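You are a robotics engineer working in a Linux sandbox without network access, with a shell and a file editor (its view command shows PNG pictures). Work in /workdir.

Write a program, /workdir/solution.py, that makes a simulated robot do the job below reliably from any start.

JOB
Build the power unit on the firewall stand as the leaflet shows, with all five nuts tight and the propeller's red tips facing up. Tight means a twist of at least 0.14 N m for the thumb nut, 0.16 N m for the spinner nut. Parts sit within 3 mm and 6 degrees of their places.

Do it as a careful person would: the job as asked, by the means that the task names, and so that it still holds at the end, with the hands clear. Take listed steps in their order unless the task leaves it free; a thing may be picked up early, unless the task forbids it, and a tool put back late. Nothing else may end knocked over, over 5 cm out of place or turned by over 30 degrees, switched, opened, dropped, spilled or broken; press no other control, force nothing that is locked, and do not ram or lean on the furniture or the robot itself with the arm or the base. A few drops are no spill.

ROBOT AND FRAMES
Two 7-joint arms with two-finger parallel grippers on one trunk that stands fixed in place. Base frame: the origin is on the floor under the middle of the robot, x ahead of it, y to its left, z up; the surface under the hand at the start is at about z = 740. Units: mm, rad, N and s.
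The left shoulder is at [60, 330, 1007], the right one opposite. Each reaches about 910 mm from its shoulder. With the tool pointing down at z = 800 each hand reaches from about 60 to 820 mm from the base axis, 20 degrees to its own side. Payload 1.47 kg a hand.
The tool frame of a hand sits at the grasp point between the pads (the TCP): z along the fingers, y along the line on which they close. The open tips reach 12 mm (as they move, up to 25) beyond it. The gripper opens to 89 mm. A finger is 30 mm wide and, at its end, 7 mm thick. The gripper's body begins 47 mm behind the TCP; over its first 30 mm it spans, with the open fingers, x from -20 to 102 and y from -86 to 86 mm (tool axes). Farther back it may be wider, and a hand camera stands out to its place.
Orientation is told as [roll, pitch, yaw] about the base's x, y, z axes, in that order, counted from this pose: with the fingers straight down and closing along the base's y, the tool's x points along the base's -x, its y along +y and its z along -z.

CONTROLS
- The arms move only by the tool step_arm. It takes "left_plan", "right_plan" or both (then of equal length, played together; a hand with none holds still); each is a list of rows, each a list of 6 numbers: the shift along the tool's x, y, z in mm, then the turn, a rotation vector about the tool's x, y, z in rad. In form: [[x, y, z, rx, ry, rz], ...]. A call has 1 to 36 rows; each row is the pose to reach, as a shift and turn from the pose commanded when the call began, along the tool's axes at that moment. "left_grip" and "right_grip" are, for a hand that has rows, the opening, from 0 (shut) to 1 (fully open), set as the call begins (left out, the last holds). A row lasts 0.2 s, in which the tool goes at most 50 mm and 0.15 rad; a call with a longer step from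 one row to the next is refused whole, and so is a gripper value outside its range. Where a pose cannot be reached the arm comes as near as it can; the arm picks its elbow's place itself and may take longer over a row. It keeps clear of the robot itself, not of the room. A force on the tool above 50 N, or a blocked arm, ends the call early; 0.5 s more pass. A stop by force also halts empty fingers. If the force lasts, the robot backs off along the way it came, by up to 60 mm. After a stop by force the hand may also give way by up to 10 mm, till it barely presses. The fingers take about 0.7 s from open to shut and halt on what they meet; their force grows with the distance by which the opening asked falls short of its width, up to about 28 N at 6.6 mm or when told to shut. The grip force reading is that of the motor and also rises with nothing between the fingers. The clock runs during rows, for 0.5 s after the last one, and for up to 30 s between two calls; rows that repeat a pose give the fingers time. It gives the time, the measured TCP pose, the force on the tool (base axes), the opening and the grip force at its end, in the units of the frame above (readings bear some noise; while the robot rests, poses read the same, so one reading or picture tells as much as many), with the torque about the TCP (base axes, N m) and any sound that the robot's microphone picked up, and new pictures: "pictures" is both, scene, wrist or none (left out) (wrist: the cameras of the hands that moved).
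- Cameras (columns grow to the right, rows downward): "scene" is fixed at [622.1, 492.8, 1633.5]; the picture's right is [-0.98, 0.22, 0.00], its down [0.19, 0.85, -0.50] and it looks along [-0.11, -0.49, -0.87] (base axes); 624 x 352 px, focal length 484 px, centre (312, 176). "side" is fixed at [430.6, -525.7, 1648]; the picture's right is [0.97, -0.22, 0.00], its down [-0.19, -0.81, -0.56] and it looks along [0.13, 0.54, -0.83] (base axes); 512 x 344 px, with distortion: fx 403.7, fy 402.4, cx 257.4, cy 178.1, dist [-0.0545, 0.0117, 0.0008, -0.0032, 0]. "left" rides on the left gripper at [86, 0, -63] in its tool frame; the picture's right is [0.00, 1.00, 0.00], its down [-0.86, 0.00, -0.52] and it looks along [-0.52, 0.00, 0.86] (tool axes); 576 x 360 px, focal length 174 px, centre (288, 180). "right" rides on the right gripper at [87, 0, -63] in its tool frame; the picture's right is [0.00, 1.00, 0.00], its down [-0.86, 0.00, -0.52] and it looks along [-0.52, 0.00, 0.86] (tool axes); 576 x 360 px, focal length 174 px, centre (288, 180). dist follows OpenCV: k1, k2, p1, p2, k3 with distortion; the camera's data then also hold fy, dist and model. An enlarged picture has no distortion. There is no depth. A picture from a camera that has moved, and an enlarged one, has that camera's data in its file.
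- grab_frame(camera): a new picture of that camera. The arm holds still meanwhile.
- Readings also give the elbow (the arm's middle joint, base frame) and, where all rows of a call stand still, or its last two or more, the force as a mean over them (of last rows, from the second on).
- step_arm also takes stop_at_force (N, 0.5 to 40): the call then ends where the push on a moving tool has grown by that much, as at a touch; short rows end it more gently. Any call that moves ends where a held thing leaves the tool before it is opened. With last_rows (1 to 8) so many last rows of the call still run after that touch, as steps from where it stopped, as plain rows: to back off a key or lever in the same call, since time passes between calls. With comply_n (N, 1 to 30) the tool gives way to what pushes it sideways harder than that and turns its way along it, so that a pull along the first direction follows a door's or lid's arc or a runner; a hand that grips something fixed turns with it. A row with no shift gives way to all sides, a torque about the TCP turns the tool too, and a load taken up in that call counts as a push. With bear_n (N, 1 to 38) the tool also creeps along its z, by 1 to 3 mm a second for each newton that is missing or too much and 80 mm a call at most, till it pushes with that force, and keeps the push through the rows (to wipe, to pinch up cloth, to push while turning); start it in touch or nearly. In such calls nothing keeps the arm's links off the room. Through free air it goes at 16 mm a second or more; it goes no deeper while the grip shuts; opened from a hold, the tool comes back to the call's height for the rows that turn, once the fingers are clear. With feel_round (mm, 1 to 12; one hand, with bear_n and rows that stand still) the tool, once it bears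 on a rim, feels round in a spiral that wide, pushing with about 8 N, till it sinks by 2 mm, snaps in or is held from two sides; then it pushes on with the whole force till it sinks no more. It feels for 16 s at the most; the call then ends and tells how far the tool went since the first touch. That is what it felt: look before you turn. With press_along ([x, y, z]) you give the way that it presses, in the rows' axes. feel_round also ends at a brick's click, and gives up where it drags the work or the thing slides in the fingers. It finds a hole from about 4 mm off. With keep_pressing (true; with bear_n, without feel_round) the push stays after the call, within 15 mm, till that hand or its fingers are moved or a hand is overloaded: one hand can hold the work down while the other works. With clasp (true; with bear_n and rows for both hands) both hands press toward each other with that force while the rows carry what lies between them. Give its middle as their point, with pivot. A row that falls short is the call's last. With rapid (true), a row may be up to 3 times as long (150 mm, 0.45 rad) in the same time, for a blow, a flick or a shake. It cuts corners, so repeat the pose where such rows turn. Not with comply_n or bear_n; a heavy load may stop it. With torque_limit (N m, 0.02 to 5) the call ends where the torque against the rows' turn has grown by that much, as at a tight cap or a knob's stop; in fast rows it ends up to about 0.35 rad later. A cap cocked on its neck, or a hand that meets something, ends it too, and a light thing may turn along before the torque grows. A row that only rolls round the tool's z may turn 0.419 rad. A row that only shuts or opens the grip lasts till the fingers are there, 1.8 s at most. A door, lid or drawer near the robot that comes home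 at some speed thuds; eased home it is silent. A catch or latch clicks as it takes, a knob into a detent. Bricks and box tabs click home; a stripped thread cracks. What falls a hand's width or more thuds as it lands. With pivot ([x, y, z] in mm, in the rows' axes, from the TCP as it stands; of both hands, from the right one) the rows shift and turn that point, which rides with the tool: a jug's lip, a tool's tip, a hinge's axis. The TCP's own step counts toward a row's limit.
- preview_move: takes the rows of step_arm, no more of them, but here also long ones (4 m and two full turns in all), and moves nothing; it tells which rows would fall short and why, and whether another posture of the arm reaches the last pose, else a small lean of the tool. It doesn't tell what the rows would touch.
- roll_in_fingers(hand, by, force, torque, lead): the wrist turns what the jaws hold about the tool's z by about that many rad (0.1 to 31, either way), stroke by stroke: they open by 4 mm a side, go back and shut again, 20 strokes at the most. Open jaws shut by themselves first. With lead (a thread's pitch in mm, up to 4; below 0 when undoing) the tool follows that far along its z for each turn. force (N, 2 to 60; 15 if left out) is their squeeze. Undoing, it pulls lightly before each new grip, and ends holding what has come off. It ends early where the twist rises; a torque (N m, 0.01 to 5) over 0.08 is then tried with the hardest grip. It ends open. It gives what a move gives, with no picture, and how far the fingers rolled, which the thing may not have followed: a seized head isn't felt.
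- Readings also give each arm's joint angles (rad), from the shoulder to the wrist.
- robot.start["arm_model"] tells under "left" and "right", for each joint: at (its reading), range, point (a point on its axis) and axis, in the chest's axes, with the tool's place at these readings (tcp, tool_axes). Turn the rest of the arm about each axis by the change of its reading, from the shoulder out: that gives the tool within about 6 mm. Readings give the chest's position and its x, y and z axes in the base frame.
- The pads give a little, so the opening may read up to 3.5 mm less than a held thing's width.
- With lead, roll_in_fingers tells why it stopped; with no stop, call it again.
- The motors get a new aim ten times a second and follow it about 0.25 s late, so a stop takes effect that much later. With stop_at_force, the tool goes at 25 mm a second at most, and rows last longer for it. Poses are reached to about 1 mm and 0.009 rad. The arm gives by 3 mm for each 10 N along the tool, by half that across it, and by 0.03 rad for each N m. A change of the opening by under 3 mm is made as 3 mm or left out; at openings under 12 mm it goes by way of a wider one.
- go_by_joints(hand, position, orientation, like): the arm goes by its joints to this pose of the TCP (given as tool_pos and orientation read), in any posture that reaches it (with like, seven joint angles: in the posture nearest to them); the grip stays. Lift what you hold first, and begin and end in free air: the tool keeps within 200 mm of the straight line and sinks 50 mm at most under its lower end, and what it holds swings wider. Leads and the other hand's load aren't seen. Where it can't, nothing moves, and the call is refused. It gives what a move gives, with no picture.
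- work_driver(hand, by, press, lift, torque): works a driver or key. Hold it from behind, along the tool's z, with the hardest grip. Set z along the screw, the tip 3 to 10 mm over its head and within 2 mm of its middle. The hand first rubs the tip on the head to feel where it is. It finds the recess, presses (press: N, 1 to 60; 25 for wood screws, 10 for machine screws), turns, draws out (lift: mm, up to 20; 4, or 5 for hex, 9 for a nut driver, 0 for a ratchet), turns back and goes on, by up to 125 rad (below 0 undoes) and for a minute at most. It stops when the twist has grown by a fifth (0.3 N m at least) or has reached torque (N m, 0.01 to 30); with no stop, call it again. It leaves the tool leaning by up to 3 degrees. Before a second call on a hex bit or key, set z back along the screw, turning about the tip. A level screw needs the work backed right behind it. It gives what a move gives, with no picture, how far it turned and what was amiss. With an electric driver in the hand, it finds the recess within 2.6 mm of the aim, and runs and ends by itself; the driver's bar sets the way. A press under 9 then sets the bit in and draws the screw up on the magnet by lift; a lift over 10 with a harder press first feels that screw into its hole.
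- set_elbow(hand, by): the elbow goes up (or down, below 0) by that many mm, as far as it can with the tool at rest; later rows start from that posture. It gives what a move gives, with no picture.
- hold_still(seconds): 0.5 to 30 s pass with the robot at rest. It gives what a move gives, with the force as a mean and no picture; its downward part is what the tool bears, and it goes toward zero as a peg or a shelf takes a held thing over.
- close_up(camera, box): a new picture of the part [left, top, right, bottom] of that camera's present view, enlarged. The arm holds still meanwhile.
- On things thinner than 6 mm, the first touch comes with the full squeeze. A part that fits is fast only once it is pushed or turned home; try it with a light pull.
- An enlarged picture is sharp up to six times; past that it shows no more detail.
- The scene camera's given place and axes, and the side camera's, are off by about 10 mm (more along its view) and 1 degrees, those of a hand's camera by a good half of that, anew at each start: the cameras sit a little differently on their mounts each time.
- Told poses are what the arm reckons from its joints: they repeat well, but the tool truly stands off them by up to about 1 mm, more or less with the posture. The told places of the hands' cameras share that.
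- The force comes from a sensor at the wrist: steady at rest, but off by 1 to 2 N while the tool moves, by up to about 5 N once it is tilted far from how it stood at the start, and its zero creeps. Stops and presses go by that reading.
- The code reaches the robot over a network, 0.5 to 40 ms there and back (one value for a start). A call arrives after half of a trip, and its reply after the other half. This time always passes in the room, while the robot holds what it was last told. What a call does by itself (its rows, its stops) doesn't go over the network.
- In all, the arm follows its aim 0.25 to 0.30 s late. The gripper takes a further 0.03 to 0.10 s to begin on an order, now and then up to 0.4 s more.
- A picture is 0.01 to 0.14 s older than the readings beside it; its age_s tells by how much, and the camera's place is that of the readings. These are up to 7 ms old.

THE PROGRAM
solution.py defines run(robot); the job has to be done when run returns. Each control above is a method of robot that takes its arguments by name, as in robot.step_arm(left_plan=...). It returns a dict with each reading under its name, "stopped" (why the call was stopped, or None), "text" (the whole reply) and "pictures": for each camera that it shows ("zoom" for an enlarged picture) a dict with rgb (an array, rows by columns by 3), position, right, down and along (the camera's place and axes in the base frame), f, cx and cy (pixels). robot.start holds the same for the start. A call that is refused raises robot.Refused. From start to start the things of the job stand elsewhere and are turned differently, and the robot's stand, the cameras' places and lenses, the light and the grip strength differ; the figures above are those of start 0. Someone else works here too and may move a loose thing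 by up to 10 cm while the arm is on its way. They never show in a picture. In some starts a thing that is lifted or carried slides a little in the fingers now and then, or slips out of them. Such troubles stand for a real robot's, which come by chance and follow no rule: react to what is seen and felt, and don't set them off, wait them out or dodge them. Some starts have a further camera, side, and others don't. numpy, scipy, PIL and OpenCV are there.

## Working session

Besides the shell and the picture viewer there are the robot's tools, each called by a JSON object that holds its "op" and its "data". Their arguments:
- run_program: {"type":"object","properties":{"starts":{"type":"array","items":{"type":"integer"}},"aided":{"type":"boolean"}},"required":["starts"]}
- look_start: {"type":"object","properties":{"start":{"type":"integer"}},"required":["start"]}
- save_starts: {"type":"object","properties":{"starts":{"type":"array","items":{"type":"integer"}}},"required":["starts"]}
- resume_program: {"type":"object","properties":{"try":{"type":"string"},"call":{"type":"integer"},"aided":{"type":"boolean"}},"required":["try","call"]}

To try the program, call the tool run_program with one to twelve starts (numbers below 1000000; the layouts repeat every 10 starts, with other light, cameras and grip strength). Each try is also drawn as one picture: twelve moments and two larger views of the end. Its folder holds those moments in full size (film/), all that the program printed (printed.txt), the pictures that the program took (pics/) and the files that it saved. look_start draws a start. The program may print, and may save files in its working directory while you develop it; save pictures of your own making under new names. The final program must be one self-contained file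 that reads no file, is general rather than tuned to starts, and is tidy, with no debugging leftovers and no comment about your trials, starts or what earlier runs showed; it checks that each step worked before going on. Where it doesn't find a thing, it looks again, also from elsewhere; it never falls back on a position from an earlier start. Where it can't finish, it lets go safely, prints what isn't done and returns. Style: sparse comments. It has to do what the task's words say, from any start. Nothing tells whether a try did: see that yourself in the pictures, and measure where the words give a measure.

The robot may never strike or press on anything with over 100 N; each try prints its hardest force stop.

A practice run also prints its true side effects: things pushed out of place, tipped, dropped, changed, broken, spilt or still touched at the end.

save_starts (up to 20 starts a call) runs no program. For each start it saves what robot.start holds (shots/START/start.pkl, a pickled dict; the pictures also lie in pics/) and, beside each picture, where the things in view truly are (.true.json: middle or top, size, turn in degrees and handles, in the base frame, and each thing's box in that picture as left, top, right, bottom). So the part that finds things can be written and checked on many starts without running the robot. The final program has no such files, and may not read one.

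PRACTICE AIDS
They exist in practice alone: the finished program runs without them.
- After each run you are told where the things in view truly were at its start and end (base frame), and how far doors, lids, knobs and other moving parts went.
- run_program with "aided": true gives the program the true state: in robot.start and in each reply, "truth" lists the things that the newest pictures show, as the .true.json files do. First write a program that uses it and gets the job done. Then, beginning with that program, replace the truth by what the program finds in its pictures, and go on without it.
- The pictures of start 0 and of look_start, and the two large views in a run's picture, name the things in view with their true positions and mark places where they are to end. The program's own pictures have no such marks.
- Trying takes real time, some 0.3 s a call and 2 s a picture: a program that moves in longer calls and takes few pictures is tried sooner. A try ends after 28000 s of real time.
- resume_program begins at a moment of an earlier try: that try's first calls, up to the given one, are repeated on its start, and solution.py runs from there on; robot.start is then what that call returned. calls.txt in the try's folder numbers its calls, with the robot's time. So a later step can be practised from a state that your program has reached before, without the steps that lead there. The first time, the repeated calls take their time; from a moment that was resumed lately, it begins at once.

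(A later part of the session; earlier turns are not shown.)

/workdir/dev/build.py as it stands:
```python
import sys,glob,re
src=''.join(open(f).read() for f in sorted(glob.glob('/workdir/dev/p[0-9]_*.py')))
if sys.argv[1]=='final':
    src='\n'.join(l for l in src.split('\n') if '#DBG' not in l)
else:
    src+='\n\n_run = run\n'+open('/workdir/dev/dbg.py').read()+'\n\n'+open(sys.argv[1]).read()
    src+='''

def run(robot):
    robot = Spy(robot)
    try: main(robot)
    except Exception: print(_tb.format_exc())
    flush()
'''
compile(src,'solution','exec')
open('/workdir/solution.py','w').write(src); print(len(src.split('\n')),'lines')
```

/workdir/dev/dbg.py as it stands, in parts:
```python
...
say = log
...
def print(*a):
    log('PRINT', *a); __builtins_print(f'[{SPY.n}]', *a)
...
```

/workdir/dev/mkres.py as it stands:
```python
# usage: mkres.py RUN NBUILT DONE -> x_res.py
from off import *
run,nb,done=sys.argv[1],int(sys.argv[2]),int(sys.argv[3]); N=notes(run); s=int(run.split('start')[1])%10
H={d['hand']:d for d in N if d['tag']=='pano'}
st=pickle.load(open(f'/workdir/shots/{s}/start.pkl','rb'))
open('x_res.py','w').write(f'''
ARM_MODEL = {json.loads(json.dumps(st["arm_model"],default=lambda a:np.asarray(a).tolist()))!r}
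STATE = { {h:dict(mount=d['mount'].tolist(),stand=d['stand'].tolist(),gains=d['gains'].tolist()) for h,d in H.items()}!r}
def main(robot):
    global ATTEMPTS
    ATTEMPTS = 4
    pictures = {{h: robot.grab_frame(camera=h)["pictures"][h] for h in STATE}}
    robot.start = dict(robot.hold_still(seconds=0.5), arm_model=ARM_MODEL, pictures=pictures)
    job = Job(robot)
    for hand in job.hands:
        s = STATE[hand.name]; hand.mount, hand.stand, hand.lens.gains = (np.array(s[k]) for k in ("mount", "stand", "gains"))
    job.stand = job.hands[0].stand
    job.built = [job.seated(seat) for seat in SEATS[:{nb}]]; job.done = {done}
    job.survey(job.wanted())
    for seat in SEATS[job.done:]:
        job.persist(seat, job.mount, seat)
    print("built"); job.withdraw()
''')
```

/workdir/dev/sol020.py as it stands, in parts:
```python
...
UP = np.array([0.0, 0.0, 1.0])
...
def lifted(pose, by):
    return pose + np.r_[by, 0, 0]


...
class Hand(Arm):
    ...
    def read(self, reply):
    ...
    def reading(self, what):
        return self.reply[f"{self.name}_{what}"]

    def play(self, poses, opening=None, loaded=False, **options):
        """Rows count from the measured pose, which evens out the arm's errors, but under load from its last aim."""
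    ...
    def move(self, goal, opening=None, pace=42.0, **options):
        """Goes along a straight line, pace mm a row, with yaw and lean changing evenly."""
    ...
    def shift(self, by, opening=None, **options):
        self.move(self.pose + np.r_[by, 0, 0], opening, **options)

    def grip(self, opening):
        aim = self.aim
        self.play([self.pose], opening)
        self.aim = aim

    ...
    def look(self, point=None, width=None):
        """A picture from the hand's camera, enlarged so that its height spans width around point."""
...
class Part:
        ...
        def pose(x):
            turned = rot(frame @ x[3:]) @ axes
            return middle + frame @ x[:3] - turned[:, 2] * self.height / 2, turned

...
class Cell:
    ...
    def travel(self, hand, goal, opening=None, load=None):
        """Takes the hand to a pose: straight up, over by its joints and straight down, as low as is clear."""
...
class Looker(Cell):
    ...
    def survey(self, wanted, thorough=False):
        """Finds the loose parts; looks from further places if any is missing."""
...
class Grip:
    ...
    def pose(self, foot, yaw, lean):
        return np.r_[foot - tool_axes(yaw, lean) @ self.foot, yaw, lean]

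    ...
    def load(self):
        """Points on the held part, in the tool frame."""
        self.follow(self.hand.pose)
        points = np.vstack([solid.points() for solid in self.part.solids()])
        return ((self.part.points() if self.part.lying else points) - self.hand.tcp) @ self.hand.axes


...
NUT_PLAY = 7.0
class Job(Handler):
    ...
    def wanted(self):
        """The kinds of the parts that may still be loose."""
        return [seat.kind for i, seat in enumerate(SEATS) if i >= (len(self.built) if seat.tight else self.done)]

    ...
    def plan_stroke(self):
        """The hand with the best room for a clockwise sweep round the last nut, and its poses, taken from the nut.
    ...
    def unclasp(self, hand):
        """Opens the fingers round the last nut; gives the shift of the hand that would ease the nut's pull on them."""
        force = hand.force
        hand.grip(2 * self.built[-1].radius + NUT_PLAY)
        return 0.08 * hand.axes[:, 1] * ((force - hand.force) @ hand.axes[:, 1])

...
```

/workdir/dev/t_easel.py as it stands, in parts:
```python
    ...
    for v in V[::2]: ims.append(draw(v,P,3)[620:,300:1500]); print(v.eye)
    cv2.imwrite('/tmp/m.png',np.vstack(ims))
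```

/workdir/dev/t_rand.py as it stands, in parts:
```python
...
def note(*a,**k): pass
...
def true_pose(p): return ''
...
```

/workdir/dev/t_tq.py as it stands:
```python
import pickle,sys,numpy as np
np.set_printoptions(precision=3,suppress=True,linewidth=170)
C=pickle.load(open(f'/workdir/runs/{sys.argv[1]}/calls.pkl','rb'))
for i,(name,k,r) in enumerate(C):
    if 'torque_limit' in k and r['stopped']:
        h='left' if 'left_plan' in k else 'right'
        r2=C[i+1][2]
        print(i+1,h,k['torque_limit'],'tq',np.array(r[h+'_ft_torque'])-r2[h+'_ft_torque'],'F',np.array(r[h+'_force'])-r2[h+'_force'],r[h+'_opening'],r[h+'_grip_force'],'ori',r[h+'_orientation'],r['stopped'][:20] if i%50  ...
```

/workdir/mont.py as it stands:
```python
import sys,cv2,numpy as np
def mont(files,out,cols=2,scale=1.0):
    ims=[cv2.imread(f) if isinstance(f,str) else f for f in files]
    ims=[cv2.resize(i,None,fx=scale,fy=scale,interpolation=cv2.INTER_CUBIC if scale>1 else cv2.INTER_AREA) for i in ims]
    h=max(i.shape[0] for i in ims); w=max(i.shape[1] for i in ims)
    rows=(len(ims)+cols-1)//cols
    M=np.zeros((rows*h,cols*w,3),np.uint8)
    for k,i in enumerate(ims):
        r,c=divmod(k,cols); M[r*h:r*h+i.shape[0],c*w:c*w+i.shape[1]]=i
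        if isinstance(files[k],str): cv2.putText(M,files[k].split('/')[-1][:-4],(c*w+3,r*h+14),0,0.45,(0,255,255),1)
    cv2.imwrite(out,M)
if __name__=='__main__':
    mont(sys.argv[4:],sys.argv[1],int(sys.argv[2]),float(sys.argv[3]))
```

```bash
cd /workdir/dev; python3 t_tq.py 021_start107; python3 t_tq.py 016_start62 | head -40; grep -n "stroke\|does not\|tight" ../runs/016_start62/log.txt | cut -c1-200
```

```text
310 right 0.19 tq [ 0.08 -0.01 -0.05] F [-0.2  0.5  0.2] 18.4 28.0 ori [0.0, 0.281, -2.627] stopped in row 7 (ri
313 right 0.19 tq [ 0.    0.   -0.11] F [-0.7  0.4 -0.1] 18.4 27.6 ori [0.0, 0.281, -1.887] stopped in row 3 (ri
316 right 0.19 tq [ 0.01  0.03 -0.13] F [-0.4  0.3  1.1] 18.4 27.8 ori [0.002, 0.281, -1.915] stopped in row 4 (ri
451 right 0.19 tq [-0.01 -0.01 -0.02] F [ 0.3  0.1 -0.1] 18.4 28.0 ori [0.002, 0.105, 2.428] stopped in row 9 (right hand): the torque grew by the amount asked; the commanded pose is now the measured one
454 right 0.19 tq [-0.03 -0.06 -0.15] F [ 0.2 -0.9 -0.2] 18.4 27.9 ori [0.002, 0.101, -3.093] stopped in row 5 (ri
457 right 0.19 tq [-0.03  0.    0.03] F [ 0.2 -0.9  0.2] 18.4 28.1 ori [0.0, 0.099, -3.119] stopped in row 6 (ri
411 left 0.19 tq [-0.05 -0.01  0.12] F [1.4 0.  0.1] 19.1 27.5 ori [-0.004, 0.702, 2.552] stopped in row 3 (le
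414 left 0.19 tq [-0.05 -0.04  0.11] F [ 0.  -0.4 -0.3] 19.1 28.2 ori [0.009, 0.698, 2.541] stopped in row 3 (le
417 left 0.19 tq [-0.11  0.05  0.09] F [ 0.  -0.9 -0.2] 19.1 27.9 ori [-0.003, 0.702, 2.55] stopped in row 2 (le
460 left 0.19 tq [-0.08 -0.1   0.11] F [ 1.7 -3.2  0. ] 19.1 27.6 ori [-0.004, 0.707, 2.538] stopped in row 3 (le
463 left 0.19 tq [-0.1   0.02  0.13] F [-1.2  0.2 -0.2] 19.1 28.4 ori [0.01, 0.7, 2.559] stopped in row 2 (le
466 left 0.19 tq [-0.08  0.06  0.11] F [ 0.1 -0.1  0. ] 19.1 27.6 ori [-0.003, 0.702, 2.543] stopped in row 2 (le
647 right 0.19 tq [0.05 0.   0.05] F [-0.1  2.  -0.1] 19.1 28.2 ori [-0.002, 0.702, -2.082] stopped in row 4 (ri
650 right 0.19 tq [0.   0.05 0.08] F [-0.1 -1.9 -0.1] 18.8 27.7 ori [0.009, 0.705, -2.068] stopped in row 5 (ri
701 right 0.19 tq [0.06 0.03 0.13] F [-0.1  0.5  0.1] 19.1 27.7 ori [0.007, 0.702, -2.161] stopped in row 6 (right hand): the torque grew by the amount asked; the commanded pose is now the measured one
719 right 0.15000000000000002 tq [ 0.07  0.04 -0.01] F [0.6 0.7 0.3] 20.0 27.7 ori [0.002, 0.703, -2.367] stopped in row 6 (ri
728 right 0.15000000000000002 tq [-0.11 -0.03  0.  ] F [-1.  -0.8  0. ] 20.0 27.7 ori [0.002, 0.705, -2.37] stopped in row 6 (ri
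731 right 0.15000000000000002 tq [ 0.   -0.06  0.05] F [-0.2 -0.1  0.4] 19.1 28.2 ori [-0.001, 0.707, -2.192] stopped in row 6 (ri
740 right 0.15000000000000002 tq [0.08 0.01 0.1 ] F [1.5 1.5 0.2] 19.1 27.6 ori [0.004, 0.707, -2.187] stopped in row 6 (ri
746 right 0.15000000000000002 tq [ 0.03 -0.06  0.16] F [ 2.2 -0.2 -0.4] 19.1 27.6 ori [0.009, 0.7, -2.194] stopped in row 6 (ri
770 right 0.15000000000000002 tq [-0.1  -0.01  0.01] F [-0.2  0.   1. ] 19.7 27.9 ori [0.012, 0.705, -2.355] stopped in row 6 (ri
788 right 0.15000000000000002 tq [0.05 0.09 0.08] F [-1.5  0.4  0.4] 18.8 27.6 ori [0.007, 0.703, -2.185] stopped in row 6 (ri
857 right 0.19 tq [-0.01 -0.06  0.06] F [-0.5 -0.8  0.1] 19.1 28.0 ori [0.004, 0.705, -2.234] stopped in row 7 (ri
866 right 0.19 tq [ 0.1  -0.05  0.07] F [0.2 0.3 0.1] 19.1 27.9 ori [0.004, 0.701, -2.237] stopped in row 7 (ri
869 right 0.19 tq [-0.07 -0.04  0.1 ] F [0.1 1.6 0.3] 18.8 27.9 ori [0.002, 0.698, -2.208] stopped in row 7 (ri
872 right 0.19 tq [-0.02 -0.05  0.13] F [0.9 0.2 0.2] 18.8 27.8 ori [0.004, 0.705, -2.22] stopped in row 7 (ri
933 right 0.19 tq [-0.05 -0.1   0.13] F [0.8 1.1 0.3] 19.1 28.1 ori [-0.002, 0.7, -2.227] stopped in row 7 (ri
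942 right 0.19 tq [ 0.   -0.02  0.08] F [0.6 0.2 0.1] 18.8 27.9 ori [0.0, 0.708, -2.21] stopped in row 7 (ri
945 right 0.19 tq [0.01 0.02 0.13] F [ 0.5  1.3 -0.1] 18.8 27.3 ori [0.003, 0.702, -2.227] stopped in row 7 (ri
957 right 0.19 tq [-0.09 -0.03  0.05] F [0.1 0.8 0.4] 19.1 27.4 ori [0.011, 0.703, -2.278] stopped in row 7 (ri
969 right 0.19 tq [ 0.05 -0.04  0.05] F [-0.9  0.   0. ] 18.8 28.0 ori [0.007, 0.709, -2.231] stopped in row 7 (ri
972 right 0.19 tq [ 0.02 -0.04  0.1 ] F [2.  1.9 0.4] 19.1 27.9 ori [0.004, 0.701, -2.279] stopped in row 7 (ri
975 right 0.19 tq [-0.07 -0.08  0.07] F [-0.9 -0.5  0.2] 19.1 27.6 ori [0.005, 0.701, -2.297] stopped in row 7 (ri
1070 left 0.19 tq [ 0.05  0.   -0.13] F [ 0.  -0.4  0.1] 18.3 28.1 ori [-0.002, 0.002, 2.493] stopped in row 8 (le
1073 left 0.19 tq [-0.02  0.05 -0.15] F [-0.3  0.2  0.1] 18.3 27.9 ori [0.0, 0.002, -3.073] stopped in row 4 (le
1076 left 0.19 tq [ 0.01  0.05 -0.16] F [ 0.6  0.1 -0.1] 18.3 28.0 ori [0.0, 0.002, -3.128] stopped in row 4 (le
1120 left 0.19 tq [-0.02  0.02 -0.16] F [-1.   0.5  0.6] 18.3 28.3 ori [0.0, 0.002, -3.058] stopped in row 4 (le
1123 left 0.19 tq [-0.06 -0.03 -0.14] F [-0.2  0.3  0.2] 18.3 27.8 ori [0.0, 0.002, -3.119] stopped in row 4 (le
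1126 left 0.19 tq [-0.02  0.04 -0.17] F [ 0.3  0.4 -0.1] 18.3 27.5 ori [-0.002, 0.002, 3.107] stopped in row 5 (le
1248 right 0.19 tq [ 0.01  0.03 -0.15] F [-0.7 -0.1  0. ] 18.3 27.7 ori [-0.002, -0.004, -2.656] stopped in row 11 (r
1251 right 0.19 tq [ 0.05 -0.07 -0.08] F [-1.3 -0.5  0.8] 18.3 27.7 ori [0.0, 0.0, -1.925] stopped in row 7 (right hand): the torque grew by the amount asked; the commanded pose is now the measured one
1254 right 0.19 tq [-0.03 -0.07 -0.03] F [-0.4  0.3 -0.1] 19.7 27.8 ori [0.002, -0.002, -1.409] stopped in row 3 (ri
1298 right 0.19 tq [-0.05 -0.08 -0.15] F [-0.6  0.4  0.1] 18.3 28.2 ori [0.0, 0.0, -1.864] stopped in row 5 (ri
1301 right 0.19 tq [-0.03  0.04 -0.18] F [0.4 0.6 0.1] 18.3 28.0 ori [0.0, 0.0, -1.918] stopped in row 7 (right hand): the torque grew by the amount asked; the commanded pose is now the measured one
1304 right 0.19 tq [0.04 0.09 0.1 ] F [-0.5  0.   0.7] 19.7 27.7 ori [0.002, 0.0, -1.402] stopped in row 3 (ri
1495 left 0.21000000000000002 tq [-0.02  0.01  0.04] F [-0.1 -0.2  0. ] 25.5 28.2 ori [0.003, 0.497, 2.555] stopped in row 10 (l
44:[256 348s] stroke left [776.11  46.36 854.38   2.55   0.7 ] (0.7, -12.5, 13, np.float64(4.40920646695903))
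97:[420 657s] tight after 6.56 [1.97 0.43 0.  ] [782.  43. 830.] y-51
106:[469 715s] tight after 0.14 [ 1.72  0.39 -0.  ] [782.  43. 830.] y-51
114:[495 755s] stroke right [781.49 -47.69 854.38  -1.78   0.7 ] (0.7, -12.5, 13, np.float64(3.536896876126528))
217:[809 1380s] PRINT thumb nut on stud 4: it does not get tight
219:[850 1422s] stroke right [781.94 -47.77 854.38  -1.71   0.7 ] (0.7, -12.5, 13, np.float64(4.060040969725026))
226:[875 1466s] tight after 0.59 [-0.08 -0.09 -0.  ] [782. -42. 830.] y-100
253:[978 1638s] tight after 2.61 [ 0.09 -0.34 -0.  ] [782. -42. 830.] y-101
261:[1005 1679s] stroke left [696.69  42.77 850.59   3.35   0.  ] (0.0, 0, 29, np.float64(4.414704515352314))
284:[1079 1877s] tight after 6.11 [ 1.32 -0.22  0.  ] [698.  43. 830.] y-113
292:[1129 1935s] tight after 0.09 [ 1.32 -0.22  0.  ] [698.  43. 830.] y-115
306:[1183 2021s] stroke right [698.   -41.37 850.59  -1.39   0.  ] (0.0, 0, 29, np.float64(4.413502672994035))
329:[1257 2223s] tight after 6.23 [-0.45 -1.18  0.  ] [698. -42. 830.] y1
337:[1307 2283s] tight after 0.16 [-0.45 -1.18  0.  ] [698. -42. 830.] y2
368:[1430 2473s] stroke left [737.53  -0.59 932.98   3.67   0.5 ] (0.5, -11.5, 29, np.float64(4.410593812186691))
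391:[1504 2673s] tight after 6.22 [ 1.72  0.03 -0.  ] [740.    0.  918.5] y-144
399:[1554 2735s] tight after 0.29 [ 1.72  0.03 -0.  ] [740.    0.  918.5] y-144
403:[1562 2750s] PRINT The power unit is built and all five nuts are tight.
```

```bash
cd /workdir/dev; python3 mkres.py 021_start107 8 7; head -c 100 x_res.py >/dev/null; python3 - <<'E'
s=open('/workdir/dev/x_res.py').read()
i=s.index('    job.survey(job.wanted())')
s=s[:i]+'''    global STROKE_GRIPS
    hand = job.hands[0]; nut = job.built[-1]
    def see(tag):
        note("nut", hand.look(nut.middle, 50)); say(tag, true_pose(nut), hand.pose)
    def profile(tag, sweep, axis):
        P = [lifted(p, axis) for p in sweep[:15]]
        hand.move(P[0]); hand.move(P[0]); hand.play(P[:1] * 2, loaded=True); zero = np.array(hand.reading("ft_torque")); f0 = hand.force
        hand.grip(0.0); T, O, F = [], [], []
        for q in P:
            hand.play([q] * 2, loaded=True); T.append(hand.reading("ft_torque")[2] - zero[2]); O.append(hand.opening); F.append(np.linalg.norm(hand.force - f0))
        sh = job.unclasp(hand); see(tag); say("   T", np.array(T)); say("   O", np.array(O)); say("   F", np.array(F), sh, hand.reading("grip_force"))
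        hand.play(P[-2::-2] + P[:1] * 2, loaded=True)
    see("start")
    h, sweep = job.plan_stroke(); say("plan", h.name, job.why, "axis off", hand.tcp - sweep[0][:3] - nut.foot, hand.pose[3:] - sweep[0][3:])
    axis = hand.tcp - sweep[0][:3]
    profile("as is", sweep, axis)
    profile("as is", sweep, axis)
    profile("centred", sweep, nut.foot)
    profile("centred", sweep, nut.foot)
    profile("lower", sweep, nut.foot - 1.0 * UP)
    for grips in (((0.1, -4),), ((0.2, -8),), ((0.35, -10),), ((0.5, -11.5),)):
        STROKE_GRIPS = grips
        hands = job.hands; job.hands = hands
        try:
            h, sweep = job.plan_stroke()
        except Failed as e:
            say("none", grips); continue
        say("plan", h.name, job.why)
        if h is not hand: continue
        hand.shift(25 * UP); start = lifted(sweep[0], nut.foot)
        job.travel(hand, lifted(start, 25 * UP), 2 * nut.radius + NUT_PLAY); hand.move(start, pace=4, stop_at_force=6)
        profile(str(grips), sweep, nut.foot); profile(str(grips), sweep, nut.foot)
    hand.shift(25 * UP)
'''
open('/workdir/dev/x7.py','w').write(s)
E
python3 build.py x7.py; sed -n 612,620p ../runs/020_start107/calls.txt
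```

```text
1884 lines
612 1025.2 s step_arm
613 1026.2 s step_arm
614 1028.5 s step_arm
615 1032.5 s step_arm
616 1033.4 s step_arm
617 1035.8 s step_arm
618 1040.1 s step_arm
619 1041.4 s step_arm
620 1043.7 s step_arm
```

{"op": "resume_program", "data": {"try": "020_start107", "call": 617, "aided": true}}

```text
start 107: the program ran to its end; ended at 1346 s after 307 calls; force stops 0; side effects: none; picture: runs/022_start107/film.png
truly, at the start (base frame, mm): speed controller middle [569.0, 127.0, 747.0], turned -171.0 degrees; standoff middle [511.0, 259.0, 752.0], turned 150.0 degrees; standoff middle [479.0, 135.0, 752.0], turned -65.0 degrees; standoff middle [423.0, 54.0, 752.0], turned -33.0 degrees; standoff middle [537.0, -51.0, 760.0], turned 27.0 degrees; outrunner motor middle [720.0, -215.0, 786.0], turned -27.0 degrees; round cowl middle [704.0, 217.0, 784.0], turned 90.0 degrees; propeller driver middle [714.0, 102.0, 745.0], turned 113.0 degrees; wooden propeller middle [632.0, -324.0, 768.0], turned -89.0 degrees; propeller washer middle [501.0, -128.0, 758.0], turned -93.0 degrees; thumb nut middle [589.0, 206.0, 746.0], turned -1.0 degrees; thumb nut middle [510.0, 97.0, 749.0], turned -1.0 degrees; thumb nut middle [601.0, -210.0, 746.0], turned -22.0 degrees; thumb nut middle [372.0, -7.0, 746.0], turned -63.0 degrees; spinner nut middle [523.0, -248.0, 752.0], turned 178.0 degrees; main wheel middle [515.0, -411.0, 771.0], turned -90.0 degrees
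truly, at the end (base frame, mm): standoff middle [648.0, -92.0, 808.0], turned 121.0 degrees; standoff middle [732.0, -92.0, 808.0], turned -94.0 degrees; standoff middle [648.0, -7.0, 808.0], turned -6.0 degrees; standoff middle [732.0, -8.0, 808.0], turned 15.0 degrees; outrunner motor middle [691.0, -50.0, 867.0], turned 0.0 degrees; round cowl middle [704.0, 217.0, 784.0], turned 90.0 degrees; propeller driver middle [714.0, 102.0, 745.0], turned 113.0 degrees; wooden propeller middle [632.0, -324.0, 768.0], turned -89.0 degrees; propeller washer middle [501.0, -128.0, 758.0], turned -93.0 degrees; thumb nut middle [732.0, -92.0, 830.0], turned -31.0 degrees; thumb nut middle [510.0, 97.0, 749.0], turned -1.0 degrees; thumb nut middle [732.0, -7.0, 830.0], turned -5.0 degrees; thumb nut middle [372.0, -7.0, 746.0], turned -63.0 degrees; spinner nut middle [523.0, -248.0, 752.0], turned 178.0 degrees; power unit leaflet middle [911.0, -50.0, 950.0], turned -90.0 degrees; peg board middle [530.0, -33.0, 749.0], turned -93.0 degrees
```

```bash
cd /workdir; cat runs/022_start107/log.txt | cut -c1-250
```

```text
[4 1037s] start [732. -92. 830.] y-68 [734.4  -89.2  851.5   -2.94   0.1 ]
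[4 1037s] plan right (0.1, -7, 15, np.float64(4.410924123040916)) axis off [-1.46  2.51 -0.47] [0.01 0.  ]
[25 1058s] as is [732. -92. 830.] y-111 [733.2  -93.1  851.6   -3.92   0.09]
[25 1058s]    T [ 0.    0.    0.01 -0.01  0.    0.   -0.01 -0.01 -0.01  0.   -0.02 -0.01 -0.01 -0.01 -0.02]
[25 1058s]    O [19.6 19.6 19.6 19.6 19.6 18.4 18.4 18.4 18.4 18.4 18.4 18.4 18.4 18.4 18.4]
[25 1058s]    F [2.77 2.47 2.92 2.99 2.79 2.2  2.05 2.2  2.33 2.4  2.5  2.73 2.6  2.57 3.99] [ 0.05  0.05 -0.  ] 0.1
[47 1080s] as is [732. -92. 830.] y-156 [733.4  -92.9  852.2   -3.93   0.1 ]
[47 1080s]    T [ 0.01  0.01  0.    0.    0.    0.01  0.01 -0.01  0.02 -0.01  0.    0.   -0.01 -0.01 -0.01]
[47 1080s]    O [18.9 18.9 18.9 18.9 18.9 18.9 18.9 18.9 18.9 18.9 18.9 18.9 18.9 18.9 18.9]
[47 1080s]    F [3.17 2.72 2.82 2.93 2.79 2.9  2.47 3.17 2.48 3.32 3.28 2.49 3.65 2.93 3.64] [ 0.06  0.06 -0.  ] 0.0
[69 1101s] centred [732. -93. 830.] y-201 [734.5  -95.5  851.6   -3.92   0.1 ]
[69 1101s]    T [0.   0.01 0.01 0.01 0.01 0.01 0.   0.   0.   0.   0.   0.   0.   0.   0.01]
[69 1101s]    O [19.2 19.2 19.2 19.2 19.2 19.2 18.4 18.4 18.4 18.4 18.4 18.4 18.4 18.4 18.4]
[69 1101s]    F [0.57 0.58 0.22 0.57 0.71 0.2  0.5  0.62 0.62 0.   0.37 0.64 0.57 0.41 0.14] [0. 0. 0.] 0.0
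[91 1123s] centred [732. -93. 830.] y-247 [734.8  -95.3  851.2   -3.92   0.1 ]
[91 1123s]    T [ 0.   -0.01 -0.02 -0.01  0.   -0.01 -0.02 -0.01 -0.02 -0.01 -0.01 -0.02 -0.02 -0.02 -0.01]
[91 1123s]    O [19.6 19.6 19.6 19.6 19.6 19.2 19.2 19.2 19.2 19.2 19.2 19.2 18.4 18.4 18.4]
[91 1123s]    F [0.14 0.44 0.36 0.52 0.44 0.37 0.51 0.54 0.42 0.36 0.22 0.78 1.25 2.42 1.87] [ 0.06  0.06 -0.  ] 0.0
[113 1144s] lower [732. -92. 830.] y58 [734.7  -95.1  850.5   -3.92   0.1 ]
[113 1144s]    T [ 0.    0.   -0.01  0.    0.   -0.01  0.    0.   -0.01 -0.01  0.    0.   -0.01  0.   -0.01]
[113 1144s]    O [19.6 19.6 19.6 19.6 19.6 19.6 19.6 19.6 19.6 19.6 19.6 19.6 19.6 19.6 19.6]
[113 1144s]    F [0.1  0.44 0.6  0.71 0.58 0.62 0.46 0.37 0.7  0.62 1.14 0.7  0.75 0.82 0.77] [0.01 0.01 0.  ] 0.0
[114 1147s] plan right (0.1, -4, 15, np.float64(4.410575888012758))
[140 1173s] ((0.1, -4),) [732. -92. 830.] y2 [733.   -93.3  852.8   -3.99   0.1 ]
[140 1173s]    T [ 0.01  0.    0.    0.    0.01  0.01  0.01  0.    0.01 -0.01  0.01  0.01  0.    0.01  0.02]
[140 1173s]    O [20.1 20.1 20.1 20.1 20.1 20.1 20.1 20.1 20.1 20.1 20.1 20.1 20.1 20.1 20.1]
[140 1173s]    F [0.14 0.17 0.54 0.73 0.45 0.54 0.54 1.46 0.62 0.37 0.51 0.37 0.47 0.32 0.17] [-0. -0.  0.] 0.0
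[162 1194s] ((0.1, -4),) [732. -93. 830.] y-54 [732.9  -93.4  852.4   -3.99   0.1 ]
[162 1194s]    T [-0.01 -0.02 -0.02 -0.01 -0.01 -0.02 -0.02 -0.01 -0.03 -0.01 -0.02 -0.01 -0.01 -0.01 -0.01]
[162 1194s]    O [20.1 20.1 20.1 20.1 20.1 20.1 20.1 20.1 20.1 20.1 20.1 20.1 20.1 20.1 20.1]
[162 1194s]    F [0.33 0.24 0.51 0.57 0.67 0.75 0.97 0.41 0.51 0.64 0.57 0.47 0.67 0.73 0.24] [-0.02 -0.01 -0.  ] 0.1
[163 1196s] plan right (0.2, -8, 15, np.float64(4.412235720098752))
[189 1223s] ((0.2, -8),) [732. -92. 830.] y-111 [732.8  -94.6  852.7   -4.13   0.2 ]
[189 1223s]    T [ 0.    0.02  0.01  0.    0.    0.02  0.01  0.    0.    0.    0.01  0.   -0.01  0.   -0.01]
[189 1223s]    O [19.6 19.6 19.6 19.6 19.6 19.6 19.6 19.6 19.6 19.6 19.6 19.6 19.6 19.6 19.6]
[189 1223s]    F [0.2  0.66 0.55 0.73 0.81 0.46 0.58 1.15 0.71 1.66 1.16 2.14 2.83 1.35 2.7 ] [ 0.19  0.13 -0.  ] 0.1
[211 1245s] ((0.2, -8),) [732. -92. 830.] y-170 [733.1  -94.8  853.3   -4.13   0.2 ]
[211 1245s]    T [-0.01 -0.05 -0.03 -0.03 -0.05 -0.03 -0.02 -0.01 -0.02 -0.03 -0.02 -0.02 -0.03 -0.03 -0.02]
[211 1245s]    O [18.4 18.4 18.4 18.4 18.4 18.4 18.4 18.4 18.4 18.4 18.4 18.4 18.4 18.4 18.4]
[211 1245s]    F [0.1  0.98 0.37 0.51 0.86 0.46 0.1  0.24 0.24 0.22 0.44 0.45 0.41 2.54 0.54] [0.02 0.01 0.  ] 0.0
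[212 1247s] plan right (0.35, -10, 13, np.float64(3.0015402695637716))
[236 1271s] ((0.35, -10),) [732. -92. 830.] y-221 [731.9  -93.5  854.5   -4.28   0.35]
[236 1271s]    T [-0.01 -0.01 -0.02 -0.01  0.    0.    0.   -0.02  0.01  0.01  0.   -0.01  0.01]
[236 1271s]    O [18.9 18.9 18.9 18.9 18.9 18.9 18.9 18.9 18.9 18.9 18.9 18.4 18.4]
[236 1271s]    F [0.17 0.37 0.4  0.58 0.59 0.17 0.37 1.12 0.2  1.76 0.28 2.2  1.76] [ 0.16  0.07 -0.  ] 0.0
[256 1290s] ((0.35, -10),) [732. -92. 830.] y-268 [731.2  -94.   853.3   -4.27   0.35]
[256 1290s]    T [-0.01  0.    0.01 -0.02 -0.01  0.01 -0.01 -0.01  0.01  0.   -0.02  0.   -0.01]
[256 1290s]    O [18.4 18.4 18.4 18.4 18.4 18.4 18.4 18.4 18.4 18.4 18.4 18.4 18.4]
[256 1290s]    F [0.28 0.54 0.17 1.15 0.73 1.63 1.35 1.81 2.54 3.41 3.8  3.73 3.48] [ 0.18  0.09 -0.  ] 0.1
[257 1292s] plan right (0.5, -11.5, 17, np.float64(3.06272809830337))
[283 1321s] ((0.5, -11.5),) [732. -92. 830.] y24 [729.8  -94.9  854.4   -2.31   0.5 ]
[283 1321s]    T [ 0.    0.01 -0.01  0.02  0.   -0.01  0.04  0.02  0.03  0.04  0.02  0.03  0.04  0.08  0.03]
[283 1321s]    O [18.4 18.4 18.4 18.4 18.4 18.4 18.4 18.4 18.4 18.4 18.4 18.4 18.4 18.4 18.4]
[283 1321s]    F [2.91 2.93 3.81 1.74 3.34 0.72 1.32 0.81 0.66 0.55 0.46 0.86 0.3  0.87 0.46] [-0.  0.  0.] 0.0
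[305 1342s] ((0.5, -11.5),) [732. -92. 830.] y-31 [730.6  -93.7  854.2   -2.31   0.5 ]
[305 1342s]    T [0.01 0.04 0.06 0.04 0.02 0.03 0.02 0.05 0.03 0.03 0.05 0.06 0.06 0.06 0.09]
[305 1342s]    O [19.6 19.6 19.6 19.6 19.6 19.6 19.6 19.6 19.6 19.6 19.6 19.6 19.6 19.6 19.6]
[305 1342s]    F [2.6  2.29 1.84 1.68 0.83 1.52 0.86 0.99 1.18 3.32 3.64 1.4  3.54 1.61 1.52] [ 0.03 -0.03 -0.  ] 0.1
[307 1346s] real 2050.56
```

```bash
cd /workdir; sed -n '238,260p;374,392p;425,447p' runs/020_start107/calls.txt | awk '{printf "%s  d=%.1f\n",$0,$2-p; p=$2}'; ls runs/022_start107/pics | head; ls runs/020_start107/pics | tr '\n' ' ' | cut -c1-3000; grep -n "down\|held" runs/021_start107/log.txt | tail -8 | cut -c1-200; grep -n "_Z" dev/p3_stand.py dev/p1_core.py | head
```

```text
238 321.4 s go_by_joints  d=321.4
239 322.4 s step_arm  d=1.0
240 322.4 s close_up  d=0.0
241 323.4 s step_arm  d=1.0
242 325.7 s step_arm  d=2.3
243 327.0 s step_arm  d=1.3
244 328.1 s step_arm  d=1.1
245 329.7 s step_arm  d=1.6
246 331.9 s go_by_joints  d=2.2
247 333.6 s step_arm  d=1.7
248 333.6 s close_up  d=0.0
249 335.1 s step_arm  d=1.5
250 336.0 s step_arm  d=0.9
251 337.2 s step_arm  d=1.2
252 340.3 s step_arm  d=3.1
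253 341.4 s step_arm  d=1.1
254 342.4 s step_arm  d=1.0
255 343.5 s step_arm  d=1.1
256 345.2 s step_arm  d=1.7
257 346.8 s go_by_joints  d=1.6
258 347.7 s step_arm  d=0.9
259 349.9 s step_arm  d=2.2
260 350.8 s step_arm  d=0.9
374 599.0 s step_arm  d=248.2
375 601.3 s step_arm  d=2.3
376 603.4 s go_by_joints  d=2.1
377 604.9 s step_arm  d=1.5
378 604.9 s close_up  d=0.0
379 605.9 s step_arm  d=1.0
380 608.2 s step_arm  d=2.3
381 609.0 s step_arm  d=0.8
382 610.1 s step_arm  d=1.1
383 611.8 s step_arm  d=1.7
384 613.1 s step_arm  d=1.3
385 614.2 s step_arm  d=1.1
386 615.5 s step_arm  d=1.3
387 617.1 s go_by_joints  d=1.6
388 618.3 s step_arm  d=1.2
389 618.3 s close_up  d=0.0
390 618.3 s close_up  d=0.0
391 618.4 s close_up  d=0.1
392 618.4 s close_up  d=0.0
425 654.7 s go_by_joints  d=36.3
426 655.6 s step_arm  d=0.9
427 658.9 s go_by_joints  d=3.3
428 660.6 s step_arm  d=1.7
429 660.6 s close_up  d=0.0
430 663.0 s step_arm  d=2.4
431 665.3 s step_arm  d=2.3
432 666.6 s step_arm  d=1.3
433 667.7 s step_arm  d=1.1
434 669.2 s step_arm  d=1.5
435 670.7 s go_by_joints  d=1.5
436 672.2 s step_arm  d=1.5
437 672.2 s close_up  d=0.0
438 673.7 s step_arm  d=1.5
439 674.6 s step_arm  d=0.9
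440 677.3 s step_arm  d=2.7
441 678.6 s step_arm  d=1.3
442 679.7 s step_arm  d=1.1
443 682.1 s step_arm  d=2.4
444 683.7 s go_by_joints  d=1.6
445 684.9 s step_arm  d=1.2
446 687.0 s step_arm  d=2.1
447 687.9 s step_arm  d=0.9
670_right.json
670_right.png
671_left.json
671_left.png
673_zoom.json
673_zoom.png
695_zoom.json
695_zoom.png
717_zoom.json
717_zoom.png
000_left.json 000_left.png 000_right.json 000_right.png 000_scene.json 000_scene.png 000_side.json 000_side.png 001_right.json 001_right.png 002_left.json 002_left.png 008_zoom.json 008_zoom.png 012_zoom.json 012_zoom.png 015_zoom.json 015_zoom.png 019_zoom.json 019_zoom.png 022_zoom.json 022_zoom.png 026_zoom.json 026_zoom.png 032_zoom.json 032_zoom.png 036_zoom.json 036_zoom.png 039_zoom.json 039_zoom.png 043_zoom.json 043_zoom.png 046_zoom.json 046_zoom.png 050_zoom.json 050_zoom.png 054_zoom.json 054_zoom.png 055_zoom.json 055_zoom.png 056_zoom.json 056_zoom.png 057_zoom.json 057_zoom.png 060_zoom.json 060_zoom.png 061_zoom.json 061_zoom.png 062_zoom.json 062_zoom.png 063_zoom.json 063_zoom.png 067_zoom.json 067_zoom.png 068_zoom.json 068_zoom.png 069_zoom.json 069_zoom.png 070_zoom.json 070_zoom.png 076_zoom.json 076_zoom.png 077_zoom.json 077_zoom.png 078_zoom.json 078_zoom.png 079_zoom.json 079_zoom.png 082_zoom.json 082_zoom.png 083_zoom.json 083_zoom.png 084_zoom.json 084_zoom.png 085_zoom.json 085_zoom.png 089_zoom.json 089_zoom.png 090_zoom.json 090_zoom.png 091_zoom.json 091_zoom.png 092_zoom.json 092_zoom.png 096_zoom.json 096_zoom.png 105_zoom.json 105_zoom.png 111_zoom.json 111_zoom.png 1159_zoom.json 1159_zoom.png 1160_zoom.json 1160_zoom.png 1161_zoom.json 1161_zoom.png 1162_zoom.json 1162_zoom.png 1166_zoom.json 1166_zoom.png 1167_zoom.json 1167_zoom.png 1168_zoom.json 1168_zoom.png 1169_zoom.json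 1169_zoom.png 116_zoom.json 116_zoom.png 1172_zoom.json 1172_zoom.png 1173_zoom.json 1173_zoom.png 1174_zoom.json 1174_zoom.png 1175_zoom.json 1175_zoom.png 1180_zoom.json 1180_zoom.png 1181_zoom.json 1181_zoom.png 1182_zoom.json 1182_zoom.png 1183_zoom.json 1183_zoom.png 1186_zoom.json 1186_zoom.png 1187_zoom.json 1187_zoom.png 1188_zoom.json 1188_zoom.png 1189_zoom.json 1189_zoom.png 1192_zoom.json 1192_zoom.png 1193_zoom.json 1193_zoom.png 1194_zoom.json 1194_zoom.png 1195_zoom.json 1195_zoom.png 1198_zoom.json 1198_zoom.png 1199_zoom.json 1199_zoom.png 119_zoom.json 119_zoom.png 1200_zoom.json 1200_zoom.png 1201_zoom.json 1201_zoom.png 1204_zoom.json 1204_zoom.png 1205_zoom.json 1205_zoom.png 1206_zoom.json 1206_zoom.png 1207_zoom.json 1207_zoom.png 1210_zoom.json 1210_zoom.png 1211_zoom.json 1211_zoom.png 1212_zoom.json 1212_zoom.png 1213_zoom.json 1213_zoom.png 1216_zoom.json 1216_zoom.png 1217_zoom.json 1217_zoom.png 1218_zoom.json 1218_zoom.png 1219_zoom.json 1219_zoom.png 1224_zoom.json 1224_zoom.png 1225_zoom.json 1225_zoom.png 1226_zoom.json 1226_zoom.png 1227_zoom.json 1227_zoom.png 1230_zoom.json 1230_zoom.png 1231_zoom.json 1231_zoom.png 1232_zoom.json 1232_zoom.png 1233_zoom.json 1233_zoom.png 1236_zoom.json 1236_zoom.png 1237_zoom.json 1237_zoom.png 1238_zoom.json 1238_zoom.png 1239_zoom.json 1239_zoom.png 123_zoom.json 123_zoom.png 1242_zoom.json 1242_zoom.png 1243_zoom.json 1243_zoom.png 1244_zoom.json 1244_zoom.png 1245_zoom.json 1245_zoom.png 124_zoom.json 124_zoom.png 125_zoom.json 125_zoom.png 126_zoom.json 126_zo
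26:[165 224s] held standoff [ 0.35 -0.29  0.07] 0.17 0.73 ERR [-0.3 -0.1  0.1] t1
27:[168 231s]   down [0.3  0.33] [ 0.  -0.6  0.3] 0.0 False
31:[183 250s] held motor [-0.05 -1.24 -0.01] 0.4 0.61 ERR [-1.   0.6  1. ] t1 y0
32:[186 256s]   down [0.27 0.26] [-0.3 -0.8 -2.5] 0.6 False
36:[201 275s] held nut [ 0.06 -0.66  0.01] 0.11 0.68 ERR [-0.3  0.3 -0.8] t1
37:[204 280s]   down [0.2  0.03] [-0.3 -0.5  0.3] 4.3 True
80:[339 561s] held nut [ 0.21 -0.03  0.04] 0.29 0.66 ERR [ 0.3 -0.7  0.1] t1
81:[342 566s]   down [0.78 0.59] [-0.2 -0.5  0.6] 4.5 True
dev/p3_stand.py:12:    lip = arc(LIP_Z * UP, 81.0, 120)
dev/p3_stand.py:14:    parts = [lip, arc(WALL_Z * UP, 72.0, 90)]
dev/p3_stand.py:20:            z = WALL_Z + (0.0 if facing else 5.0)
dev/p3_stand.py:29:    for centre in view.blobs("pale", 78, at_height(near, LIP_Z + 3), within + 130)[:2]:
dev/p1_core.py:14:PLATE_Z, LIP_Z, WALL_Z, STUD_Z, MOTOR_Z, NUT_Z = 752.0, 788.0, 796.0, 836.0, 821.0, 824.0
dev/p1_core.py:15:DRIVER_Z, COWL_TOP_Z, PROP_Z, WASHER_Z, SPINNER_Z, SHAFT_Z = 874.0, 876.0, 884.0, 896.0, 900.0, 914.0
```

```bash
cd /workdir; python3 - <<'E'
import json,glob
for f in sorted(glob.glob('shots/7/pics/*.true.json'))[:1]:
    T=json.load(open(f)); T=T['things'] if isinstance(T,dict) else T
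    for t in T:
        if 'nut' in t['name']: print(t)
E
grep -h "  down" runs/01[1-7]*/log.txt | awk '{print}' | cut -c1-120 | tail -30
```

```text
{'name': 'thumb nut', 'centre': [589.0, 206.0, 746.0], 'size': [20.0, 20.0, 12.0], 'yaw': -1.0, 'tilt': 0, 'foot_top_z': [740.0, 752.0], 'box': [279, 184, 286, 193]}
{'name': 'thumb nut', 'centre': [510.0, 97.0, 749.0], 'size': [20.0, 20.0, 12.0], 'yaw': -1.0, 'tilt': 90, 'foot_top_z': [736.0, 762.0], 'box': [236, 160, 243, 168]}
{'name': 'thumb nut', 'centre': [601.0, -210.0, 746.0], 'size': [20.0, 20.0, 12.0], 'yaw': -22.0, 'tilt': 0, 'foot_top_z': [740.0, 752.0], 'box': [129, 189, 140, 197]}
{'name': 'thumb nut', 'centre': [372.0, -7.0, 746.0], 'size': [20.0, 20.0, 12.0], 'yaw': -63.0, 'tilt': 0, 'foot_top_z': [740.0, 752.0], 'box': [175, 99, 188, 110]}
{'name': 'spinner nut', 'centre': [523.0, -248.0, 752.0], 'size': [27.0, 27.0, 37.0], 'yaw': 178.0, 'tilt': 107, 'foot_top_z': [732.0, 772.0], 'box': [97, 162, 116, 178]}
[132 211s]   down [0.34 0.36] [ 0.  -0.2 -0.1] -0.3 False
[151 252s]   down [-0.16 -0.59] [-0.8  0.2  2.7] 0.0 False
[170 291s]   down [0.52 0.14] [0.2 0.1 1.4] 0.3 False
[188 326s]   down [0.85 0.32] [ 0.2  0.3 -0.6] 1.35 False
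[207 360s]   down [-0.07 -0.44] [-0.4 -0.4  1.2] 4.7 True
[392 748s]   down [0.17 0.24] [-0.1  0.1 -0.6] 5.2 True
[575 1145s]   down [-0.05  0.03] [-0.1 -0.1  0.7] 4.6 True
[704 1454s]   down [0.74 0.  ] [-0.7 -0.7 -0.1] 13.2 True
[706 1463s]   down [-0.26 -0.1 ] [-0.5 -0.1 -0.4] 4.69 True
[808 1738s]   down [-0.65  0.97] [ 0.2 -0.1 -0.6] 0.03 False
[826 1770s]   down [-0.38 -0.43] [-0.6  0.2  3.4] -0.11 False
[850 1802s]   down [ 0.34 -0.75] [ 0.2 -1.2 -0.7] 29.22 True
[852 1813s]   down [-0.86 -1.25] [ 0.9 -0.1 -0.3] 0.04 False
[873 1844s]   down [-0.15 -0.15] [0.6 0.2 1.1] 0.35 False
[908 1906s]   down [-0.9   0.17] [-0.4 -0.8 -1.2] 8.69 True
[93 128s]   down [ 0.09 -0.39] [ 0.4  0.  -0.1] -0.19 False
[110 153s]   down [ 1.17 -0.31] [-0.5  0.8  2.5] 0.0 False
[130 183s]   down [0.29 0.31] [ 0.  -0.2  1.9] 0.21 False
[149 212s]   down [0.07 0.27] [ 0.2 -0.2  2.1] -0.1 False
[214 299s]   down [-0.16  0.04] [-0.1 -0.2  2.4] -0.2 False
[231 322s]   down [0.65 0.12] [-0.3  0.1  0. ] 0.6 False
[251 350s]   down [ 0.16 -0.58] [-0.3 -0.1  0.4] 4.7 True
[434 682s]   down [ 0.64 -0.51] [0.7 0.8 1.5] 4.78 True
[621 1030s]   down [0.16 0.48] [0.2 0.1 0.4] 4.7 True
[721 1267s]   down [-0.22 -0.43] [ 1.1 -0.5  1.8] 5.1 True
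[823 1517s]   down [-0.05 -0.12] [ 1.4 -0.5  0.8] 0.46 False
[840 1542s]   down [ 0.64 -0.17] [ 0.6 -0.4  1.2] -0.1 False
[864 1570s]   down [0.74 0.23] [ 0.9 -0.3  3.1] 0.12 False
[884 1597s]   down [-0.03  0.22] [-0.1  0.   2.1] -0.1 False
[934 1672s]   down [0.61 0.64] [0.7 0.2 0.5] 8.0 True
```

```bash
cd /workdir; awk '{d=$2-p; p=$2; if($1>=263 && $1<=375 && ($1-263)%3==0) printf "%d:%.1f ",$1,d}' runs/020_start107/calls.txt; echo; echo; awk '{d=$2-p; p=$2; if($1>=450 && $1<=704 && ($1-450)%3==0) printf "%d:%.1f ",$1,d}' runs/020_start107/calls.txt; echo; echo;  awk '{d=$2-p; p=$2; if($1>=450 && $1<=704 && ($1-452)%3==0) printf "%d:%.1f ",$1,d}' runs/020_start107/calls.txt; echo; ls runs/020_start107/pics | grep png | sort -n | awk -F_ '$1>230 && $1<760' | tr '\n' ' '; ls runs/020_start107/film; grep -n SOUND runs/0*/log.txt | cut -c1-220 | head -40
```

```text
263:2.9 266:2.8 269:2.7 272:2.8 275:2.7 278:2.8 281:3.5 284:2.8 287:3.5 290:2.8 293:2.7 296:3.5 299:2.8 302:2.7 305:2.7 308:2.8 311:2.8 314:2.7 317:2.8 320:3.5 323:2.7 326:3.7 329:3.5 332:2.7 335:3.0 338:2.8 341:2.7 344:3.0 347:2.8 350:2.8 353:2.9 356:3.5 359:2.9 362:1.5 365:1.5 368:2.9 371:2.8 374:0.9 

450:2.6 453:2.5 456:2.6 459:2.5 462:2.6 465:2.6 468:2.5 471:2.6 474:2.5 477:2.6 480:3.3 483:2.6 486:3.3 489:2.5 492:2.6 495:2.5 498:2.5 501:2.6 504:2.5 507:2.5 510:2.5 513:2.6 516:2.5 519:2.5 522:2.6 525:2.6 528:2.5 531:2.5 534:2.6 537:2.5 540:2.5 543:2.6 546:2.5 549:2.5 552:2.6 555:2.5 558:2.6 561:2.5 564:2.5 567:2.6 570:2.6 573:2.5 576:2.7 579:2.6 582:2.5 585:2.6 588:2.6 591:2.7 594:2.6 597:2.5 600:2.5 603:2.5 606:4.1 609:3.9 612:3.9 615:4.0 618:4.3 621:4.0 624:3.9 627:4.1 630:4.0 633:3.9 636:4.0 639:4.1 642:4.0 645:3.9 648:4.0 651:3.9 654:4.0 657:3.9 660:4.0 663:3.9 666:4.2 669:3.9 672:4.4 675:4.1 678:4.0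 681:4.0 684:4.0 687:4.0 690:4.0 693:4.1 696:4.0 699:4.1 702:1.1 

452:2.3 455:2.3 458:2.4 461:2.3 464:2.3 467:2.3 470:2.3 473:2.4 476:2.4 479:2.3 482:2.3 485:2.4 488:2.4 491:2.3 494:2.4 497:2.4 500:2.3 503:2.4 506:2.4 509:2.3 512:2.3 515:2.4 518:2.4 521:2.3 524:2.3 527:2.4 530:2.5 533:2.3 536:2.4 539:2.4 542:2.3 545:2.4 548:2.3 551:2.3 554:2.4 557:2.3 560:2.4 563:2.4 566:2.3 569:2.3 572:2.4 575:2.3 578:2.3 581:2.4 584:2.3 587:2.3 590:2.4 593:2.3 596:2.4 599:2.3 602:2.4 605:2.3 608:2.4 611:2.3 614:2.3 617:2.4 620:2.3 623:2.4 626:2.4 629:2.3 632:2.3 635:2.3 638:2.4 641:2.3 644:2.4 647:2.3 650:2.4 653:2.3 656:2.4 659:2.3 662:2.4 665:2.3 668:2.4 671:2.3 674:2.3 677:2.3 680:2.4 683:2.3 686:2.3 689:2.3 692:2.3 695:2.3 698:2.4 701:2.3 704:2.2 
232_zoom.png 240_zoom.png 247_zoom.png 251_zoom.png 260_zoom.png 265_zoom.png 269_zoom.png 278_zoom.png 419_zoom.png 431_zoom.png 432_zoom.png 433_zoom.png 434_zoom.png 437_zoom.png 438_zoom.png 439_zoom.png 440_zoom.png 443_zoom.png 444_zoom.png 445_zoom.png 446_zoom.png 451_zoom.png 452_zoom.png 453_zoom.png 454_zoom.png 457_zoom.png 458_zoom.png 459_zoom.png 460_zoom.png 463_zoom.png 464_zoom.png 465_zoom.png 466_zoom.png 472_zoom.png 480_zoom.png 00_0s.png
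01_70s.png
02_182s.png
03_360s.png
04_690s.png
05_1049s.png
06_1296s.png
07_1775s.png
08_2424s.png
09_3140s.png
10_3481s.png
11_3944s.png
```

```bash
cd /workdir/dev; python3 - <<'E'
from off import *
import cv2
R='../runs/020_start107/pics/'; Q='../runs/022_start107/pics/'
fs=[R+f'{n}_zoom.png' for n in (269,278,419,472,480)]+[Q+f'{n}_zoom.png' for n in (673,695,717)]
import glob
fs+=sorted(glob.glob(Q+'*_zoom.png'))[-1:]
ims=[]
for f in fs:
    im=cv2.imread(f); cv2.putText(im,f.split('/')[-1],(5,20),0,0.7,(0,0,255),2); ims.append(im)
W=np.vstack([np.hstack(ims[i:i+3]) for i in (0,3,6)])
cv2.imwrite('/tmp/m.png',W); print(W.shape)
E
ls ../runs/022_start107/pics; cat ../runs/022_start107/pics/673_zoom.json
```

```text
(1080, 1728, 3)
670_right.json
670_right.png
671_left.json
671_left.png
673_zoom.json
673_zoom.png
695_zoom.json
695_zoom.png
717_zoom.json
717_zoom.png
739_zoom.json
739_zoom.png
762_zoom.json
762_zoom.png
784_zoom.json
784_zoom.png
812_zoom.json
812_zoom.png
834_zoom.json
834_zoom.png
861_zoom.json
861_zoom.png
884_zoom.json
884_zoom.png
909_zoom.json
909_zoom.png
929_zoom.json
929_zoom.png
957_zoom.json
957_zoom.png
979_zoom.json
979_zoom.png
{"position": [811.3, -73.7, 924.0], "right": [0.2043, -0.9789, -0.0002], "down": [-0.8843, -0.1846, 0.4289], "along": [-0.4199, -0.0874, -0.9034], "f": 855.3, "cx": 292.2, "cy": -82.7, "age_s": 0.033}
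```

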